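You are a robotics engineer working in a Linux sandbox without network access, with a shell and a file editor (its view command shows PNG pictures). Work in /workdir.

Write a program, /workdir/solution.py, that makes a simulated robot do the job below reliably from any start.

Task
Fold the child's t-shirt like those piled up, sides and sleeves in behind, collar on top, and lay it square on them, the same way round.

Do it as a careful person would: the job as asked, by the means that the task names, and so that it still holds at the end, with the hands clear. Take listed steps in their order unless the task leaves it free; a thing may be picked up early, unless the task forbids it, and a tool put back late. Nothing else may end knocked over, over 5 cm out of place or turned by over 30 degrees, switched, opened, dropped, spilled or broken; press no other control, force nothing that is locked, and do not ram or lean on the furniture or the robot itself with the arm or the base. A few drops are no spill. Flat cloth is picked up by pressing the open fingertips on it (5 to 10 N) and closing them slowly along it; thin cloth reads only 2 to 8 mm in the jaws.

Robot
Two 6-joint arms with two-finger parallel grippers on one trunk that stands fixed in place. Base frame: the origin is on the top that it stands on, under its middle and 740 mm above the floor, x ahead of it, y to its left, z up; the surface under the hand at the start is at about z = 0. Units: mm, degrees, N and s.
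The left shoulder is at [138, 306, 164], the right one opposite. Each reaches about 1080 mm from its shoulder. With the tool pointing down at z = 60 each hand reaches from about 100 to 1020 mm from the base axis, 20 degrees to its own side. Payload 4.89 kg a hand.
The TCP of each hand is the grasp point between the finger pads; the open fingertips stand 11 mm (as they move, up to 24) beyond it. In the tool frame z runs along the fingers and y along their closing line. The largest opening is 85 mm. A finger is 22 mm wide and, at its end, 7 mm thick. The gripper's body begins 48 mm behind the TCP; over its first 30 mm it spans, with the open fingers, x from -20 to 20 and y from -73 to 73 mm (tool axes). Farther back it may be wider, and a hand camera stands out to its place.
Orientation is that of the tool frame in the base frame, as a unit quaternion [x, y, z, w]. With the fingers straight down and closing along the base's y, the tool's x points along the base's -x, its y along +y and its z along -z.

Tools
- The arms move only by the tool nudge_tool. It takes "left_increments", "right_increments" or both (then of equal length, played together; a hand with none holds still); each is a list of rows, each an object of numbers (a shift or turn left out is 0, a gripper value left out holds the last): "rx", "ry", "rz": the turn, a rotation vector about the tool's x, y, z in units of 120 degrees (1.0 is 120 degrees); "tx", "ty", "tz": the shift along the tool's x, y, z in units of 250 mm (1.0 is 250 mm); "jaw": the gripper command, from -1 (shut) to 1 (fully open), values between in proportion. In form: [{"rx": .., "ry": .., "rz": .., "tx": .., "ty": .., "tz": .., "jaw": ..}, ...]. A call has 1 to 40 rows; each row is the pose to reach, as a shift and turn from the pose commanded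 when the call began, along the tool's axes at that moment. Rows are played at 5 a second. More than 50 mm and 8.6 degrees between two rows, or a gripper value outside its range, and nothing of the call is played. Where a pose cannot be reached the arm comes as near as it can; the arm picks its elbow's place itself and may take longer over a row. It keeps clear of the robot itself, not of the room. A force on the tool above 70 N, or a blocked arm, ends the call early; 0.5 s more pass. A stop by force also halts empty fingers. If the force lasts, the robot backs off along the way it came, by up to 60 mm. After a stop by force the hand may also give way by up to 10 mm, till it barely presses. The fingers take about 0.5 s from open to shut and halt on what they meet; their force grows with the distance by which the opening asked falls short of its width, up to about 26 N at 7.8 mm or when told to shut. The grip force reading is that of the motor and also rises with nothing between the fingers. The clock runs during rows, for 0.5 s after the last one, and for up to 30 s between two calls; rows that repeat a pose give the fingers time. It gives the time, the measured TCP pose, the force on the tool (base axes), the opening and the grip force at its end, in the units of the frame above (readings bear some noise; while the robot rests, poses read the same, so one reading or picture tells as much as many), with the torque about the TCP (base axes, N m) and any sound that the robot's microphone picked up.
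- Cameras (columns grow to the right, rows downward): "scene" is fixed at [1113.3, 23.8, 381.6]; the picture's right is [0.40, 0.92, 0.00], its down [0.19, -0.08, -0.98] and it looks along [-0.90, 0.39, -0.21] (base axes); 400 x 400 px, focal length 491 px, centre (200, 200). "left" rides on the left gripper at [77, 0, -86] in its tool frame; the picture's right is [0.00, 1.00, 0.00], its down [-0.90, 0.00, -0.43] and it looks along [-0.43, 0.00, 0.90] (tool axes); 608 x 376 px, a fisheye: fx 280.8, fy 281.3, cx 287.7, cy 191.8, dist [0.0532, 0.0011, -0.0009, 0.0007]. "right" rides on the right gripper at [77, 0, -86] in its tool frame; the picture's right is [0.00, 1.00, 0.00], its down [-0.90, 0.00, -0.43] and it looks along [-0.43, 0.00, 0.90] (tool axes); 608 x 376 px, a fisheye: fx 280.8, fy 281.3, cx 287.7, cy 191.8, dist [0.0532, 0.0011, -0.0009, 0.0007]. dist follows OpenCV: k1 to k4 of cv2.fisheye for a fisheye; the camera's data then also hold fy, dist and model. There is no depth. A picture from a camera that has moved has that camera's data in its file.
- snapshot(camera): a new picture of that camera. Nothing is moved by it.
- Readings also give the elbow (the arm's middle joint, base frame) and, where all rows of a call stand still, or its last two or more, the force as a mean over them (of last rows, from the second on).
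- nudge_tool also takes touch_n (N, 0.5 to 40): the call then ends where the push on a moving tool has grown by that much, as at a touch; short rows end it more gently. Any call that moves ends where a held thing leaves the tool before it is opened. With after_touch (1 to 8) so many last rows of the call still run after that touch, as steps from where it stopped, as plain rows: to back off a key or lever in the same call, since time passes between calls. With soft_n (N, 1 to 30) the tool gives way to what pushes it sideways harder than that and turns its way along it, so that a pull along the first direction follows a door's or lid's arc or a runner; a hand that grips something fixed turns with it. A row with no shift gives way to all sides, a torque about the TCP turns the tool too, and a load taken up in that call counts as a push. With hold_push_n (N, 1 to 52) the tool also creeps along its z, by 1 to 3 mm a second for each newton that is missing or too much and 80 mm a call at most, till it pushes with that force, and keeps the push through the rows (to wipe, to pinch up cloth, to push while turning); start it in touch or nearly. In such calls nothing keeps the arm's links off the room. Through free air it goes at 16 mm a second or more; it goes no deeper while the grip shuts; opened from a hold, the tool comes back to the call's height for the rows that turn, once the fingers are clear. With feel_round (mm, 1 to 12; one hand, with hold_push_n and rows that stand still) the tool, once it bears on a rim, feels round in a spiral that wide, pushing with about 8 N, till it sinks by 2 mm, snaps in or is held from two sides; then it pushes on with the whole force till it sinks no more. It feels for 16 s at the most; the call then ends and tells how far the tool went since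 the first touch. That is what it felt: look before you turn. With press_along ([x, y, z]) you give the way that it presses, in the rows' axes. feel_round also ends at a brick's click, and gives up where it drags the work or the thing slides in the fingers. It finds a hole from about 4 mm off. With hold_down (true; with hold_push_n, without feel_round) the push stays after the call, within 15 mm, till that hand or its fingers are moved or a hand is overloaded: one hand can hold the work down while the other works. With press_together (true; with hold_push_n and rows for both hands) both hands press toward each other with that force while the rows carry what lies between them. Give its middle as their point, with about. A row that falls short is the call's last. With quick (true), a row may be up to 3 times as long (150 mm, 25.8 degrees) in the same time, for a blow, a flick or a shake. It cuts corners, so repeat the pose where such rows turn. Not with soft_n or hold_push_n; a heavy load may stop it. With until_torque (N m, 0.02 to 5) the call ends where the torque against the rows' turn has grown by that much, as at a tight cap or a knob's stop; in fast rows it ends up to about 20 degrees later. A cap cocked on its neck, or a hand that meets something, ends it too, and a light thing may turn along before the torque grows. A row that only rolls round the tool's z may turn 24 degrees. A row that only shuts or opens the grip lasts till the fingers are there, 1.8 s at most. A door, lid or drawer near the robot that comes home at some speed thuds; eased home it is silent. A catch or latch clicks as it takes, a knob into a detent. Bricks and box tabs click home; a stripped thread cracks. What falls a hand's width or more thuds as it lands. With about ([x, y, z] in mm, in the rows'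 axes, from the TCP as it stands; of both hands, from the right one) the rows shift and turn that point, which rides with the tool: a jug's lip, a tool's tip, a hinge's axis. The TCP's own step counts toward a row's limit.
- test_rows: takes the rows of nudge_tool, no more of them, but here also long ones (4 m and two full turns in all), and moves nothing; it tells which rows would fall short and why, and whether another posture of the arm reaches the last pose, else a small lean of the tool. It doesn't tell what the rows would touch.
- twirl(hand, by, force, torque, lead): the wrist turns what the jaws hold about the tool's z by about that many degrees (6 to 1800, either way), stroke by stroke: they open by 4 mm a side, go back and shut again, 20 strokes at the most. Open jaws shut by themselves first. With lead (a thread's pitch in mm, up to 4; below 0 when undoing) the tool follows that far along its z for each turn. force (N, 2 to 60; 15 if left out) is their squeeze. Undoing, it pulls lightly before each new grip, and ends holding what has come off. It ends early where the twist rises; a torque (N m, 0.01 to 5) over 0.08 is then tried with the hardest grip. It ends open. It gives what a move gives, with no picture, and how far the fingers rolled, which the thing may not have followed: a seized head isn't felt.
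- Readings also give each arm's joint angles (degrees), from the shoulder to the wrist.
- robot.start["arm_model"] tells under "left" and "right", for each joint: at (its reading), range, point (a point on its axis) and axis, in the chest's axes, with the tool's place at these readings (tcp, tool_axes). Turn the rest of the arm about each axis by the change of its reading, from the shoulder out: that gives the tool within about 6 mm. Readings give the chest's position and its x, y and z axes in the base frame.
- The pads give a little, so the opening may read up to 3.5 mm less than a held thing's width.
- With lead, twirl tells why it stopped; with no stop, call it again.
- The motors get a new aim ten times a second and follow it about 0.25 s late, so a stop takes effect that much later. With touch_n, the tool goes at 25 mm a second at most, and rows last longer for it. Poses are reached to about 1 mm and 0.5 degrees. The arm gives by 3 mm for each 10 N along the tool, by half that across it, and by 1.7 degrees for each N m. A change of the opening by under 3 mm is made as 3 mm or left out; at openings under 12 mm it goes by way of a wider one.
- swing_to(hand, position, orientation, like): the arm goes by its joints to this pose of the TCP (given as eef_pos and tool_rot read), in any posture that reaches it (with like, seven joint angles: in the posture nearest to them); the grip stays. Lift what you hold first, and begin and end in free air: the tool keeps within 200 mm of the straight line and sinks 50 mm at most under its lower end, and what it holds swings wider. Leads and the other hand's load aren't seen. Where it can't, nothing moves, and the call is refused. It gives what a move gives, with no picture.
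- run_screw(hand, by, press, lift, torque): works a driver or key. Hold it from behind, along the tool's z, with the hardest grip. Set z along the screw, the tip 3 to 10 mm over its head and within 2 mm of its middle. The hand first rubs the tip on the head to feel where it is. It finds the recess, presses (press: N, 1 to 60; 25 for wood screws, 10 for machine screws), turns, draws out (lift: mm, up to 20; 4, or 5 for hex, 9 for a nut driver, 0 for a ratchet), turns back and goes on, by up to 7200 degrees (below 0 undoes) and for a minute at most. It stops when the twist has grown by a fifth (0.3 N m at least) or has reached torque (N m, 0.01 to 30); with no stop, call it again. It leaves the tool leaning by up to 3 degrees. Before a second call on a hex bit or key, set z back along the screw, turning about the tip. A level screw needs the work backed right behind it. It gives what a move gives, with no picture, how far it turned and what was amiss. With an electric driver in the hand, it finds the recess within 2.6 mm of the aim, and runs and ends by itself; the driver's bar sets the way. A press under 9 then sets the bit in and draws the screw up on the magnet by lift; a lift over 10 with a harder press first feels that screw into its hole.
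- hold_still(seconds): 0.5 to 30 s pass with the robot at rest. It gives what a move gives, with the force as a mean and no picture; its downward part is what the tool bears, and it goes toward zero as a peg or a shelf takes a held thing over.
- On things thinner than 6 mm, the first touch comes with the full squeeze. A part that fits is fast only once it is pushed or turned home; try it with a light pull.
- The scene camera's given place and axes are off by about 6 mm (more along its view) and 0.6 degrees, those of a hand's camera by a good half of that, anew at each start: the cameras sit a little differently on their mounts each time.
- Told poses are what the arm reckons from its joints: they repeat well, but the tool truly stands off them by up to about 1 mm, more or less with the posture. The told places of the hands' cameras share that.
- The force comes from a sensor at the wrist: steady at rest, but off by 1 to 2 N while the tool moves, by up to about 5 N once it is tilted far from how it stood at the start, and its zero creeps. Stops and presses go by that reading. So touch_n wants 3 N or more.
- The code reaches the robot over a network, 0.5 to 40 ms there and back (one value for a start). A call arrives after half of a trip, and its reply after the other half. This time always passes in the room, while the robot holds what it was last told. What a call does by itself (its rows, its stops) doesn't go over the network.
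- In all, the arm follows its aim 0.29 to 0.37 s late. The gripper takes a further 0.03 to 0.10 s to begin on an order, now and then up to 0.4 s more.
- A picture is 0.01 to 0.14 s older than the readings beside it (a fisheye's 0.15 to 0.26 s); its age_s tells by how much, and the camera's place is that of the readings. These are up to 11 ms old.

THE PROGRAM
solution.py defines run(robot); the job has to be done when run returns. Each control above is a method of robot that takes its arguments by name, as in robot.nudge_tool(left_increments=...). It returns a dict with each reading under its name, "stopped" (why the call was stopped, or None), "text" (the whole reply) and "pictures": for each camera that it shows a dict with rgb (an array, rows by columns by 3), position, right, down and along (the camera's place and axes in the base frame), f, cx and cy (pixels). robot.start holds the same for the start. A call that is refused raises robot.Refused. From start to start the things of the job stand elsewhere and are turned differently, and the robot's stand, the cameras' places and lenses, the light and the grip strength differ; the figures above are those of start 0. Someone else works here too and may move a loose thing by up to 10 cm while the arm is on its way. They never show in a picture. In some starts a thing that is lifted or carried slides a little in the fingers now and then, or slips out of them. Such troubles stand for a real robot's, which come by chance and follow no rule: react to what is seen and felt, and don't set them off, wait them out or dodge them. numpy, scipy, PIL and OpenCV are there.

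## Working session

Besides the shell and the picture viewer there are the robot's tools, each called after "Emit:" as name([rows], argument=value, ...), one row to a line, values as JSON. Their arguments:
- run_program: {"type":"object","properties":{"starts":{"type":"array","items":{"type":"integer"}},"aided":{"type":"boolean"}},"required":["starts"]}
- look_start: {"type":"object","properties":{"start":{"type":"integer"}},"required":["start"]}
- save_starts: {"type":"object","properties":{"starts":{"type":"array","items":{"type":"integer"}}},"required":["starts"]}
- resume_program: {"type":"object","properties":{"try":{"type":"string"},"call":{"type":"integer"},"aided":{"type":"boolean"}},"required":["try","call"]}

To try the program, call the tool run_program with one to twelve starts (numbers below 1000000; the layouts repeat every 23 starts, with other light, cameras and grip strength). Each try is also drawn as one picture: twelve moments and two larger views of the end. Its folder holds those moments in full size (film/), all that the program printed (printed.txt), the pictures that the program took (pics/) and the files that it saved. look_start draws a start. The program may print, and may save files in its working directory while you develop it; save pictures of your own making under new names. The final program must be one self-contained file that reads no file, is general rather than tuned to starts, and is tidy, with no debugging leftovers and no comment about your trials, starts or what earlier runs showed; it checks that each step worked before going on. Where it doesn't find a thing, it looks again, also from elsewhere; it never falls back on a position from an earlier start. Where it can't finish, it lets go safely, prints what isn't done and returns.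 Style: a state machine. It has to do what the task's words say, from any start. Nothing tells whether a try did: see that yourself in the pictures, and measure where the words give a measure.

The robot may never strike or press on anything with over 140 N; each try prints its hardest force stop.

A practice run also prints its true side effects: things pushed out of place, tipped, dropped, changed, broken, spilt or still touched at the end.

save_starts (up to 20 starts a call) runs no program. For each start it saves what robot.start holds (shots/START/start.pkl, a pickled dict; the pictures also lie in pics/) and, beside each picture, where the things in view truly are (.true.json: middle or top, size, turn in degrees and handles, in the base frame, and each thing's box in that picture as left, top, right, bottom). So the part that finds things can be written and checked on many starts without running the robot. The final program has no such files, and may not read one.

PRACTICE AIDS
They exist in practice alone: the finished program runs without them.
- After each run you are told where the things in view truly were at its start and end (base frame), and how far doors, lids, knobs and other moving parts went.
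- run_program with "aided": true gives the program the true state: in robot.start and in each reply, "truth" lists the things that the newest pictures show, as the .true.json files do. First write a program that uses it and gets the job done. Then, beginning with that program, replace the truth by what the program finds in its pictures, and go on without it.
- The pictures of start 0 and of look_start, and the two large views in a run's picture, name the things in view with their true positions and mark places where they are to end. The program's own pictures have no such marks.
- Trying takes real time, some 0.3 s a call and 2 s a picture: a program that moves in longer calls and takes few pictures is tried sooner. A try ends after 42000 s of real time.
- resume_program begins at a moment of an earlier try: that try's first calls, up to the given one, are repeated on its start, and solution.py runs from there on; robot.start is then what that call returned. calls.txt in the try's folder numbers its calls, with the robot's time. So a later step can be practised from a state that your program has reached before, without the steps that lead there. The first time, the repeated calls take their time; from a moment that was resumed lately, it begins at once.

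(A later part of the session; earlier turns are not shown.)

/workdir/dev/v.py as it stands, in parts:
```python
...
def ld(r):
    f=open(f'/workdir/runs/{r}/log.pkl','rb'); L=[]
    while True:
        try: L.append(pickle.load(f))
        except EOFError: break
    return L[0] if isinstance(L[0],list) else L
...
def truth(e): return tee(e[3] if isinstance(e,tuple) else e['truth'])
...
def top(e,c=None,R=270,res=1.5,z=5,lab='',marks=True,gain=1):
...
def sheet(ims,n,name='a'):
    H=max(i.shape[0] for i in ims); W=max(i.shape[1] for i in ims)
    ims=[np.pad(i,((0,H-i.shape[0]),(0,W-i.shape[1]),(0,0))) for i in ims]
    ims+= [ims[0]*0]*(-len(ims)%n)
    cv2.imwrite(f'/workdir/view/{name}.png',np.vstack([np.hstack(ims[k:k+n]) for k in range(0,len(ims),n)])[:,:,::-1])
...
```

View /workdir/view/a.png

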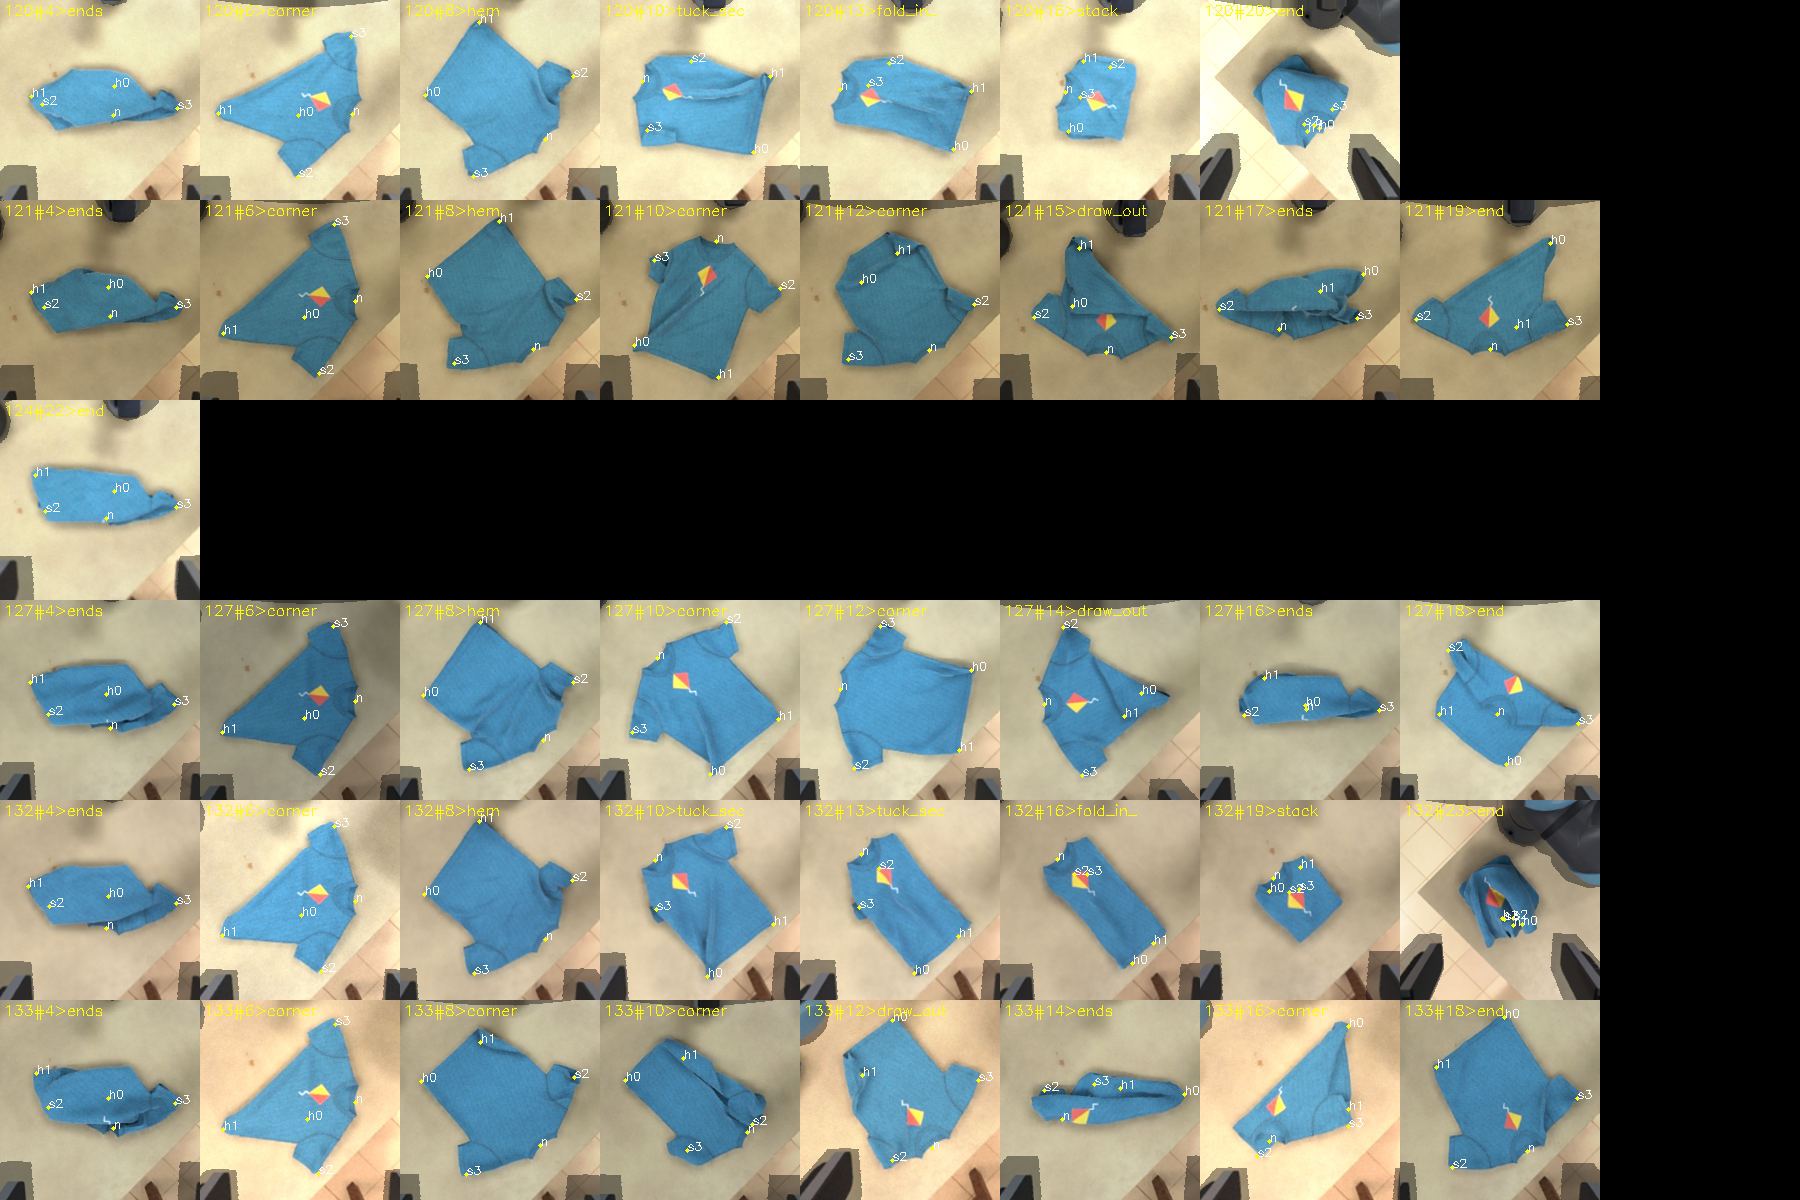

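```bash
cd /workdir/dev; rm -f ../view/a.png; python - <<'E'
from v import *
ims=[]
for s,k in [(115,19),(116,19),(118,16),(122,16),(123,19),(120,10),(121,10),(132,10)]:
    L=ld(f'009_start{s}'); ims.append(top(L[k],None,265,1.2,5,f'{s}#{k}',gain=1.35)[0])
sheet(ims,4)
E
for s in 115 116 123 120 132; do echo "--- $s"; awk '/== spread_by_hem/{p=1;n=0} p{print; n++} n>10{p=0}' ../runs/009_start$s/dev.txt | grep -v -e snap -e miss -e == | head -7 | cut -c1-200 | sed 's/real=[0-9]* //; s/stopped in row/STOP/'; done
```

```text
--- 115
move 41 [ 275. -125.] 60 {'left': ([367.0, 118.0], [-17.0, 0.0, 0.0], [165.0, -61.0, 8.0, -74.0, 0.0, 0.0]), 'right': ([478.0, -79.0], [73.0, 0.0, 0.0], [385.0, -189.0, 8.0, 16.0, 0.0, 0.0])}
69 t=178.0 rows=13 |l [375, 140, 152] w45.1 g0 F[0.3, -0.6, 0.5] |r [499, -86, 152] w45.4 g0 F[-0.7, 0.0, 0.1] 
71 t=181.5 rows=14 |l [368, 118, 36] w2.9 g34 F[0.6, 0.0, -0.7] |r [478, -79, 37] w4.8 g10 F[0.5, 0.4, -1.1] 
72 t=185.2 rows=14 |l [409, 332, 428] w2.9 g34 F[1.7, -1.0, -0.6] |r [597, 212, 424] w4.5 g9 F[-0.7, -0.1, -1.3] 
73 t=186.7 rows=2 |l [399, 337, 427] w2.9 g34 F[2.9, -1.2, 0.2] |r [607, 209, 424] w4.8 g9 F[-3.0, 0.9, -1.2] STOP 2 (right hand): the force on the tool changed by as much as was a
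74 t=191.1 rows=19 |l [170, -65, 35] w2.9 g34 F[3.2, -0.1, 1.3] |r [377, -184, 31] w4.5 g9 F[-1.8, 1.7, 0.9] 
75 t=193.4 rows=8 |l [117, -80, 94] w29.4 g0 F[0.2, -0.2, -0.6] |r [392, -237, 90] w30.4 g0 F[-0.4, 0.5, -0.4] 
--- 116
move 42 [500. -75.] 135 {'left': ([506.0, 74.0], [-72.0, 0.0, 0.0], [589.0, 14.0, 8.0, -91.0, 0.0, 0.0]), 'right': ([406.0, -125.0], [18.0, 0.0, 0.0], [411.0, -164.0, 8.0, -1.0, 0.0, 0.0])}
69 t=179.8 rows=13 |l [528, 81, 151] w45.5 g0 F[0.5, 0.2, 0.6] |r [413, -147, 153] w45.2 g0 F[-0.2, 0.3, -0.2] 
71 t=183.4 rows=14 |l [506, 76, 36] w3.9 g7 F[0.2, -0.2, 0.6] |r [406, -125, 38] w2.9 g10 F[0.1, 0.0, -0.3] 
72 t=187.1 rows=15 |l [251, 330, 428] w3.9 g6 F[-0.1, 0.1, 0.4] |r [94, 174, 428] w2.9 g11 F[0.1, 0.1, -0.6] 
73 t=188.4 rows=2 |l [261, 341, 428] w3.9 g7 F[-1.4, -1.1, 0.8] |r [85, 164, 428] w2.9 g11 F[1.5, 1.2, -0.6] 
74 t=192.7 rows=18 |l [589, 15, 32] w4.4 g7 F[-1.4, -0.9, 1.0] |r [412, -164, 34] w2.9 g12 F[0.9, 1.3, 0.0] 
75 t=195.1 rows=8 |l [645, 15, 91] w30.4 g0 F[0.4, 0.0, 0.4] |r [411, -219, 93] w29.9 g0 F[-0.2, -0.1, -0.5] 
--- 123
move 42 [500. -75.] 135 {'left': ([523.0, 43.0], [-78.0, 0.0, 0.0], [588.0, 13.0, 8.0, -90.0, 0.0, 0.0]), 'right': ([402.0, -141.0], [12.0, 0.0, 0.0], [412.0, -163.0, 8.0, -0.0, 0.0, 0.0])}
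69 t=172.1 rows=14 |l [546, 48, 151] w44.9 g0 F[-0.1, 0.1, 0.4] |r [407, -164, 150] w44.9 g0 F[0.1, -0.5, 1.0] 
71 t=175.5 rows=14 |l [523, 44, 36] w4.3 g3 F[0.4, -0.1, 0.3] |r [401, -142, 35] w2.4 g25 F[-0.2, -0.2, 0.9] 
72 t=179.4 rows=16 |l [251, 331, 427] w4.3 g3 F[0.5, 0.0, -0.1] |r [96, 176, 426] w2.4 g24 F[0.3, -0.6, 0.4] 
73 t=180.6 rows=2 |l [261, 341, 427] w4.3 g3 F[-0.2, -1.1, 0.2] |r [86, 166, 426] w2.4 g24 F[0.4, 0.4, 0.8] 
74 t=184.8 rows=18 |l [589, 13, 31] w4.3 g3 F[0.0, -1.1, -0.2] |r [411, -164, 31] w2.4 g24 F[-0.6, 0.3, 1.2] 
75 t=186.9 rows=8 |l [644, 14, 92] w29.5 g0 F[0.5, 0.0, 0.6] |r [411, -219, 90] w30.4 g0 F[-0.5, -0.1, 0.8] 
--- 120
move 33 [375. 100.] -105 {'left': ([153.0, -107.0], [-80.0, 0.0, 0.0], [259.0, 131.0, 8.0, -150.0, 0.0, 0.0]), 'right': ([328.0, -228.0], [10.0, 0.0, 0.0], [491.0, 69.0, 8.0, -60.0, 0.0, 0.0])}
32 t=81.3 rows=17 |l [131, -111, 153] w45.6 g0 F[-0.1, 0.0, 0.3] |r [332, -251, 152] w45.2 g0 F[0.1, 0.0, 0.4] 
34 t=84.8 rows=14 |l [153, -108, 38] w4.4 g9 F[0.3, 0.3, -0.1] |r [327, -230, 37] w2.4 g37 F[-0.1, 0.2, -0.1] 
35 t=88.1 rows=13 |l [152, -315, 429] w4.4 g9 F[1.6, 0.2, 0.0] |r [358, -376, 428] w2.4 g37 F[-0.8, 0.4, -0.3] 
36 t=89.5 rows=2 |l [145, -314, 428] w4.4 g9 F[3.2, 0.1, -0.1] |r [366, -378, 428] w2.4 g37 F[-2.9, 0.3, 0.0] STOP 2 (right hand): the force on the tool changed by as much as was a
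37 t=93.7 rows=18 |l [266, 128, 33] w4.4 g9 F[2.5, -0.2, 0.7] |r [482, 73, 32] w2.4 g37 F[-2.2, -0.4, 0.8] 
38 t=96.0 rows=8 |l [239, 176, 92] w30.4 g0 F[0.6, 0.5, -0.4] |r [530, 100, 92] w30.4 g0 F[0.4, -0.5, 0.2] 
--- 132
move 39 [500.  50.] -135 {'left': ([150.0, -86.0], [-81.0, 0.0, 0.0], [413.0, 137.0, 8.0, -1.0, 0.0, 0.0]), 'right': ([324.0, -216.0], [9.0, 0.0, 0.0], [587.0, -37.0, 8.0, 89.0, 0.0, 0.0])}
32 t=80.7 rows=17 |l [127, -91, 151] w45.1 g0 F[-0.1, -0.7, 0.2] |r [327, -238, 151] w45.1 g0 F[0.6, -0.2, 0.3] 
34 t=84.1 rows=14 |l [150, -87, 36] w4.0 g5 F[-0.2, 0.0, 0.1] |r [323, -216, 36] w2.9 g38 F[-0.2, 0.2, -1.2] 
35 t=87.7 rows=15 |l [95, -201, 426] w4.0 g5 F[0.5, -0.9, -0.7] |r [249, -354, 427] w2.9 g38 F[0.3, -0.2, -0.7] 
36 t=89.1 rows=2 |l [89, -193, 426] w4.5 g6 F[1.5, -2.3, -0.4] |r [256, -361, 427] w2.9 g38 F[-1.7, 1.5, -0.5] STOP 2 (left hand): the force on the tool changed by as much as was a
37 t=93.3 rows=18 |l [418, 130, 31] w4.5 g6 F[0.6, -1.5, 0.5] |r [582, -32, 32] w2.9 g38 F[-1.4, 0.3, 1.0] 
38 t=95.5 rows=8 |l [419, 186, 90] w30.4 g0 F[-0.6, -0.3, -0.5] |r [637, -33, 92] w30.1 g0 F[-0.1, 0.0, -0.3] 
```

View /workdir/view/a.png

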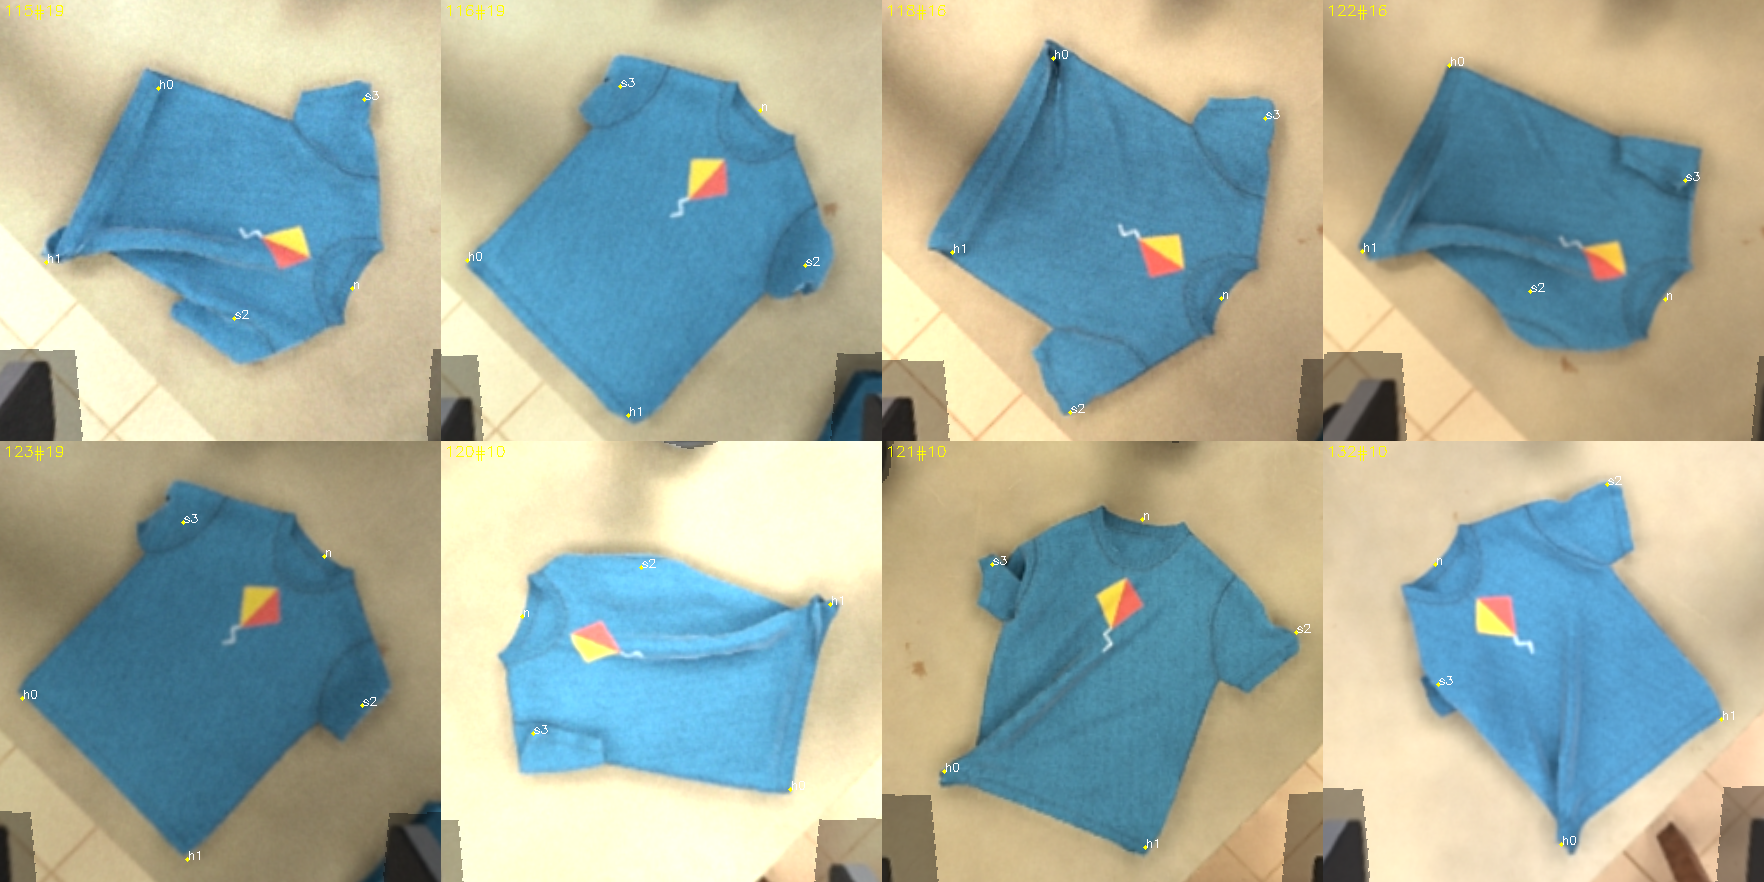

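```bash
cd /workdir/dev; rm -f ../view/a.png; python - <<'E'
from v import *
ims=[]
for s,ks in [(118,(19,22,25,-1)),(132,(13,16,19,-1)),(120,(13,16,-1))]:
    L=ld(f'009_start{s}')
    for k in ks:
        R=220 if ks.index(k)<len(ks)-2 else 150
        ims.append(top(L[k],None,R,R/200,55 if k<0 else 8,f'{s}#{k} top{truth(L[k])["top_z"]}',gain=1.3)[0])
L=ld('009_start122'); ims.append(top(L[-1],None,150,.75,55,'122',gain=1.3)[0])
sheet(ims,4)
E
for s in 118 132; do echo "--- $s"; awk '/== tuck/{p=1} p{print}' ../runs/009_start$s/dev.txt | grep -E 'rows=14|stage|==|miss' | grep -v -e examine -e 'w45' -e 'w8[45].*w8[45]' | cut -c1-160 | sed 's/real=[0-9]* //'; done
```

```text
--- 118
== tuck_first_side
64 t=160.9 rows=14 |l [486, 89, 37] w3.2 g35 F[0.5, -0.4, -0.8] |r [317, -183, 37] w2.0 g9 F[0.0, 0.2, -0.3] 
miss 3.0066361
69 t=171.6 rows=14 |l [400, 519, 404] w30.4 g0 F[-0.1, -0.2, -0.1] |r [358, -6, 504] w85.2 g0 F[0.0, -0.1, -0.5] 
stage ('right in', np.float64(0.89), array([ 252., -171.]), 58, np.float64(0.69), 5)
== tuck_second_side
73 t=178.5 rows=14 |l [373, 149, 37] w3.6 g36 F[0.4, -0.7, -1.5] |r [202, -121, 36] w3.2 g7 F[0.0, 0.0, 0.2] 
miss 2.6160786
stage ('strip', np.float64(0.93), array([ 241., -169.]), 57, np.float64(0.84), 16)
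== fold_in_half
82 t=198.4 rows=14 |l [289, 38, 39] w6.4 g5 F[0.3, -0.2, -0.3] |r [412, -42, 38] w6.8 g18 F[0.1, -0.2, 0.1] 
miss 2.2011955
stage ('packet', np.float64(0.82), array([ 187., -225.]), 51, np.float64(0.65), 39)
== stack
93 t=222.2 rows=14 |l [310, -52, 39] w4.4 g6 F[0.3, -0.2, -1.1] |r [399, -520, 405] w29.6 g0 F[0.2, 0.3, 0.3] 
miss 3.2415652
== check
--- 132
== tuck_second_side
43 t=106.6 rows=14 |l [491, 83, 35] w3.2 g38 F[-0.3, -0.1, -0.1] |r [245, -120, 36] w3.2 g38 F[0.1, -0.3, -0.2] 
miss 0.9498824
stage ('right in', np.float64(0.86), array([528.,  73.]), -138, np.float64(0.61), 12)
== tuck_second_side
52 t=124.8 rows=14 |l [561, 11, 36] w3.5 g38 F[-0.3, -0.2, -0.3] |r [326, -205, 36] w4.5 g5 F[-0.1, -0.8, -0.4] 
miss 1.0298203
stage ('strip', np.float64(0.95), array([548.,  55.]), -139, np.float64(0.97), 11)
== fold_in_half
61 t=144.9 rows=14 |l [349, -23, 38] w8.0 g6 F[-0.1, -0.6, -0.1] |r [439, -126, 38] w6.7 g6 F[0.1, 0.0, -0.7] 
miss 2.1490502
stage ('packet', np.float64(0.91), array([587., 110.]), -135, np.float64(0.82), 17)
== stack
72 t=168.3 rows=14 |l [399, 520, 403] w30.1 g0 F[-0.1, -0.7, 0.0] |r [431, -38, 41] w4.5 g6 F[-0.4, -0.1, -0.4] 
miss 0.13182218
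== check
```

View /workdir/view/a.png

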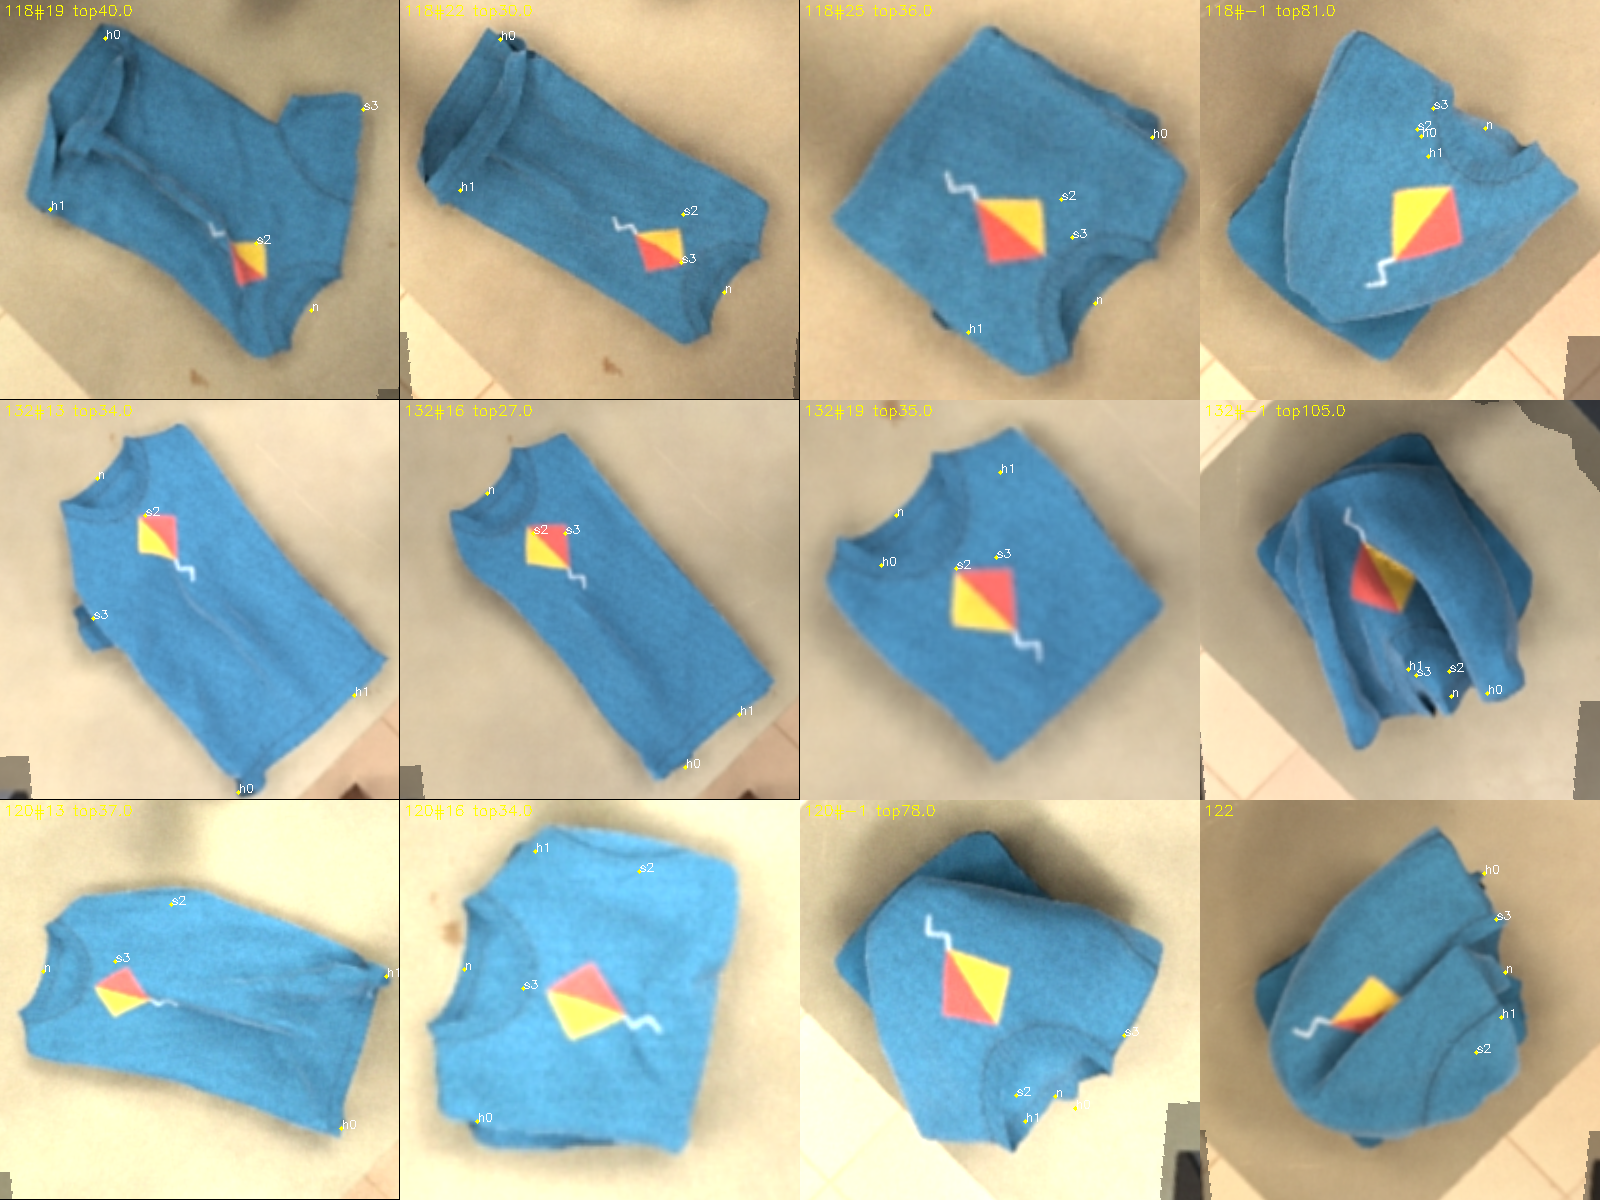

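```bash
cd /workdir; ls; wc -l src/*.py dev/*.py; cat src/10_head.py src/20_arms.py
```

```text
dev
pics
runs
shots
solution.py
src
start0
view
   69 src/10_head.py
  205 src/20_arms.py
  120 src/30_camera.py
  124 src/40_scene.py
   65 src/50_shirt.py
  257 src/60_plan.py
   60 src/70_hands.py
  348 src/80_job.py
    8 dev/b1.py
  161 dev/base.py
   17 dev/e1.py
   53 dev/e2.py
   68 dev/e3.py
   61 dev/e4.py
   18 dev/film.py
   58 dev/hooks.py
   80 dev/mock.py
   16 dev/overview.py
    7 dev/t1.py
   22 dev/t2.py
   18 dev/t3.py
    5 dev/t4.py
   25 dev/t5.py
   21 dev/t6.py
   16 dev/t7.py
   22 dev/t8.py
   51 dev/v.py
 1975 total
"""Spread out a crumpled t-shirt, fold it like those on the pile and lay it on them.

Lengths are in mm and angles in degrees, in the robot's base frame.  The pose of a hand
is [x, y, z, yaw, lean_x, lean_y]: the place of the shut fingertips, the turn about the
vertical, and how far the top of the hand leans toward x and y.
"""
import copy
import itertools
import math

import cv2
import numpy as np
from scipy import ndimage, optimize
from scipy.spatial import cKDTree
from scipy.spatial.transform import Rotation


class Setback(Exception):
    """A step did not work; the state machine looks again and carries on from what it sees."""


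# ---------------------------------------------------------------- plane geometry

def length(v):
    return np.linalg.norm(v, axis=-1)


def unit(v):
    v = np.asarray(v, float)
    return v / np.maximum(length(v), 1e-9)[..., None]


def heading(v):
    v = np.asarray(v, float)
    return np.degrees(np.arctan2(v[..., 1], v[..., 0]))


def towards(angle):
    angle = np.radians(angle)
    return np.stack([np.cos(angle), np.sin(angle)], -1)


def wrap(angle, period=360.0):
    return (angle + period / 2) % period - period / 2


def left_of(v):
    v = np.asarray(v, float)
    return np.stack([-v[..., 1], v[..., 0]], -1)


def turned(points, angle):
    points = np.asarray(points, float)
    return points * math.cos(math.radians(angle)) + left_of(points) * math.sin(math.radians(angle))


def at_height(points, z):
    points = np.asarray(points, float)[..., :2]
    return np.concatenate([points, np.broadcast_to(z, points.shape[:-1])[..., None]], -1)


def resample(polygon, step):
    """Evenly spaced points along a closed outline."""
    closed = np.vstack([polygon, polygon[:1]])
    run = np.concatenate([[0], np.cumsum(length(np.diff(closed, axis=0)))])
    at = np.linspace(0, run[-1], max(int(run[-1] / step), 3), endpoint=False)
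    return np.column_stack([np.interp(at, run, closed[:, 0]), np.interp(at, run, closed[:, 1])])


# ---------------------------------------------------------------- the arms

HANDS = ("left", "right")
OTHER = {"left": "right", "right": "left"}
SIDE = {"left": 1, "right": -1}
SHOULDER = {"left": np.array([60.0, 420.0, 164.0]), "right": np.array([60.0, -420.0, 164.0])}
UPPER_ARM, FOREARM, WRIST_OFFSET, WRIST_LINK, HAND_LENGTH = 425.0, 392.0, 134.0, 100.0, 266.0
FINGERTIP = 24.0
OPEN = 85.0
ROW_SHIFT, ROW_TURN = 46.0, 8.0
TRAVEL_HEIGHT = 130.0
FINGERS_DOWN = Rotation.from_quat([0, 1, 0, 0])
TRUNK = np.array([[-10, 0, 20, 55], [-10, 0, 85, 65]] + [[-25, 0, z, 30] for z in range(140, 1000, 45)], float)


def pose(place, z, yaw=0.0, lean=(0.0, 0.0)):
    return np.array([place[0], place[1], z, yaw, lean[0], lean[1]], float)


def raised(hand_pose, z):
    return pose(hand_pose, z, hand_pose[3], hand_pose[4:])


def swing(lean):
    lean = np.asarray(lean, float)
    return Rotation.from_rotvec(at_height(left_of(lean), 0.0), degrees=True)


def orientation(poses):
    yaw = poses[..., 3:4] * np.array([0.0, 0.0, 1.0])
    return swing(poses[..., 4:]) * Rotation.from_rotvec(yaw, degrees=True) * FINGERS_DOWN


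def finger_reach(width):
    """How far the fingertips stand beyond the TCP at an opening."""
    return 11.0 + 0.92 * (math.sqrt(57.15 ** 2 - (width / 2 - 4.9) ** 2) - 43.0)


def arm_shape(hand, poses, width=45.0):
    """Spheres (n, k, 4) that cover an arm at these poses, and how far each is within reach."""
    axes = orientation(poses).as_matrix()
    x, y, z = axes[..., 0], axes[..., 1], axes[..., 2]
    tip, shoulder = poses[:, :3], SHOULDER[hand]
    wrist = tip - HAND_LENGTH * z
    radius = length(wrist[:, :2] - shoulder[:2])
    bearing = heading(wrist - shoulder) + SIDE[hand] * np.degrees(
        np.arcsin(WRIST_OFFSET / np.maximum(radius, WRIST_OFFSET)))
    ahead = at_height(towards(bearing), 0.0)
    inward = -SIDE[hand] * at_height(towards(bearing + 90), 0.0)
    link = unit(np.cross(z, -SIDE[hand] * inward))
    knee = wrist - WRIST_LINK * link
    span = knee - WRIST_OFFSET * inward - shoulder
    out, far = (span * ahead).sum(-1), length(span)
    rise = np.arctan2(span[:, 2], out) + np.arccos(np.clip(
        (far ** 2 + UPPER_ARM ** 2 - FOREARM ** 2) / (2 * far * UPPER_ARM), -1, 1))
    elbow = shoulder + UPPER_ARM * at_height(ahead * np.cos(rise)[:, None], np.sin(rise))
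    slack = np.minimum.reduce([UPPER_ARM + FOREARM - 8 - far, far - 140, radius - WRIST_OFFSET - 40,
                               3 * (166 - abs(poses[:, 3] - bearing)), 3 * (165 - abs(bearing))])
    rods = [(shoulder - [0, 0, 130] + 0 * tip, shoulder + 0 * tip, 72, 3),
            (shoulder + 70 * inward, shoulder + 145 * inward, 68, 2),
            (shoulder + 138 * inward, elbow + 138 * inward, 58, 7),
            (elbow, shoulder + span, 48, 7),
            (shoulder + span, knee, 46, 3),
            (knee - 15 * link, wrist, 46, 3),
            (wrist - 15 * z, tip - 110 * z, 44, 5),
            (tip - 112 * z + 80 * x, tip - 125 * z + 55 * x, 28, 2),
            (tip - 72 * z - (width / 2 + 10) * y, tip - 72 * z + (width / 2 + 10) * y, 23, 3),
            (tip - 38 * z - (width / 2 + 4) * y, tip - 38 * z + (width / 2 + 4) * y, 15, 2),
            (tip - 12 * z - width / 2 * y, tip - 12 * z + width / 2 * y, 12, 2)]
    spheres = [np.column_stack([a + (b - a) * part, np.full(len(tip), size)])
               for a, b, size, count in rods for part in np.linspace(0, 1, count)]
    return np.stack(spheres, 1), slack


def gap(first, second):
    """The least distance between two sets of spheres, for each pose."""
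    apart = length(first[..., :, None, :3] - second[..., None, :, :3])
    return (apart - first[..., :, None, 3] - second[..., None, :, 3]).min((-1, -2))


def own_room(hand, poses, width=45.0):
    """The spheres of one arm and its margin to its limits, to itself and to the trunk."""
    spheres, slack = arm_shape(hand, poses, width)
    to_itself = gap(spheres[:, 22:], spheres[:, :10])
    return spheres, np.minimum.reduce([slack, to_itself, gap(spheres[:, 5:], TRUNK)])


def room(paths, width=45.0):
    """The least margin of both arms along paths of equal length."""
    (left, left_room), (right, right_room) = (own_room(h, np.atleast_2d(paths[h]), width) for h in HANDS)
    return min(left_room.min(), right_room.min(), gap(left, right).min())


def parked(hand):
    return pose((400, 520 * SIDE[hand]), 380)


def rows_through(keys, shift=ROW_SHIFT):
    """Split key poses of both hands into rows that the robot accepts; returns rows and key numbers."""
    count = max(len(path) for path in keys.values())
    keys = {h: np.array(list(path) + [path[-1]] * (count - len(path))) for h, path in keys.items()}
    at = []
    for k in range(count - 1):
        steps = [path[k + 1] - path[k] for path in keys.values()]
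        needed = max(max((length(s[:3]) + 0.5 * length(s[4:])) / shift, length(s[3:]) * 1.05 / ROW_TURN)
                     for s in steps)
        at.extend(k + np.arange(1, math.ceil(max(needed, 1)) + 1) / math.ceil(max(needed, 1)))
    return {h: np.column_stack([np.interp(at, range(count), c) for c in path.T]) for h, path in keys.items()}


class Arms:
    """Moves both hands through poses and keeps track of what was commanded."""

    def __init__(self, robot):
        self.robot = robot
        self.reading = robot.start
        self.shut = dict.fromkeys(HANDS, False)
        self.aim = {}
        for hand in HANDS:
            self.aim[hand] = self.measured(hand)

    def measured(self, hand):
        turn = Rotation.from_quat(self.reading[hand + "_tool_rot"])
        along = turn.apply([0, 0, 1])
        lean = -unit(along[:2]) * math.degrees(math.acos(np.clip(-along[2], -1, 1)))
        yaw = heading((swing(lean).inv() * turn).apply([-1, 0, 0]))
        tip = np.array(self.reading[hand + "_eef_pos"]) + FINGERTIP * along
        bearing = heading(tip - SHOULDER[hand])
        near = self.aim[hand][3] if hand in self.aim else bearing
        return pose(tip, tip[2], near + wrap(yaw - near), lean)

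    def width(self, hand):
        return self.reading[hand + "_width"]

    def force(self, hand):
        return np.array(self.reading[hand + "_contact_force"])

    def holds(self, hand):
        return self.shut[hand] and self.width(hand) > 0.9

    def play(self, rows, jaws=None, **options):
        """Send rows of poses, with an opening (one, or one a row) for some hands; returns why it stopped."""
        count = len(next(iter(rows.values())))
        for first in range(0, count, 40):
            part, call = slice(first, first + 40), {}
            for hand, poses in rows.items():
                both = np.vstack([self.aim[hand], poses[part]])
                turns = orientation(both)
                tcp = both[:, :3] - turns.apply([0, 0, FINGERTIP])
                steps = np.hstack([turns[0].inv().apply(tcp[1:] - tcp[0]) / 250,
                                   (turns[0].inv() * turns[1:]).as_rotvec(degrees=True) / 120])
                call[hand + "_increments"] = [dict(zip(("tx", "ty", "tz", "rx", "ry", "rz"), step.tolist()))
                                              for step in steps]
                if jaws and hand in jaws:
                    for row, width in zip(call[hand + "_increments"], np.broadcast_to(jaws[hand], count)[part]):
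                        row["jaw"] = float(2 * width / OPEN - 1)
                        self.shut[hand] = width == 0
            self.reading = self.robot.nudge_tool(**call, **options)
            stopped = self.reading["stopped"]
            for hand, poses in rows.items():
                self.aim[hand] = poses[part][-1]
                reached = self.measured(hand)
                if length(reached[:3] - self.aim[hand][:3]) > 10:
                    stopped = stopped or "the %s hand fell short" % hand
            if stopped:
                self.aim.update({hand: self.measured(hand) for hand in rows})
                return stopped
        return None

    def move(self, keys, jaws=None, shift=ROW_SHIFT, **options):
        """Move through key poses in straight lines; any stop that was not asked for is a setback."""
        rows = rows_through({h: [self.aim[h], *path] for h, path in keys.items()}, shift)
        stopped = self.play(rows, jaws, **options)
        if stopped and not ("touch_n" in options and "as was asked" in stopped):
            raise Setback(stopped)
        return bool(stopped)

    def route(self, goals):
        """Key poses that take empty hands to their goals over the cloth and clear of each other."""
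        goals = {h: goals.get(h, self.aim[h]) for h in HANDS}
        moving = [h for h in HANDS if length(goals[h] - self.aim[h]) > 1]
        start, end = ({h: raised(p[h], max(p[h][2], TRAVEL_HEIGHT)) if h in moving else p[h] for h in HANDS}
                      for p in (self.aim, goals))
        aside = {h: parked(h) if h in moving else start[h] for h in HANDS}
        detours = [[]] + [[{**start, h: end[h]}] for h in moving]
        detours += [[{**start, h: aside[h]}, {**end, h: aside[h]}] for h in moving] + [[aside]]
        best = None
        for number, detour in enumerate(detours):
            stops = [start, *detour, end]
            margin = room(rows_through({h: [stop[h] for stop in stops] for h in HANDS}))
            score = min(margin, 20) - number
            if best is None or score > best[0]:
                best = score, stops
            if margin >= 20:
                break
        stops = [self.aim, *best[1], goals]
        stops = [b for a, b in zip(stops, stops[1:]) if any(length(a[h] - b[h]) > 1 for h in HANDS)]
        return {h: [stop[h] for stop in stops] for h in moving}

    def travel(self, goals, jaws=None):
        keys = self.route(goals)
        if keys:
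            self.move(keys, jaws)
```

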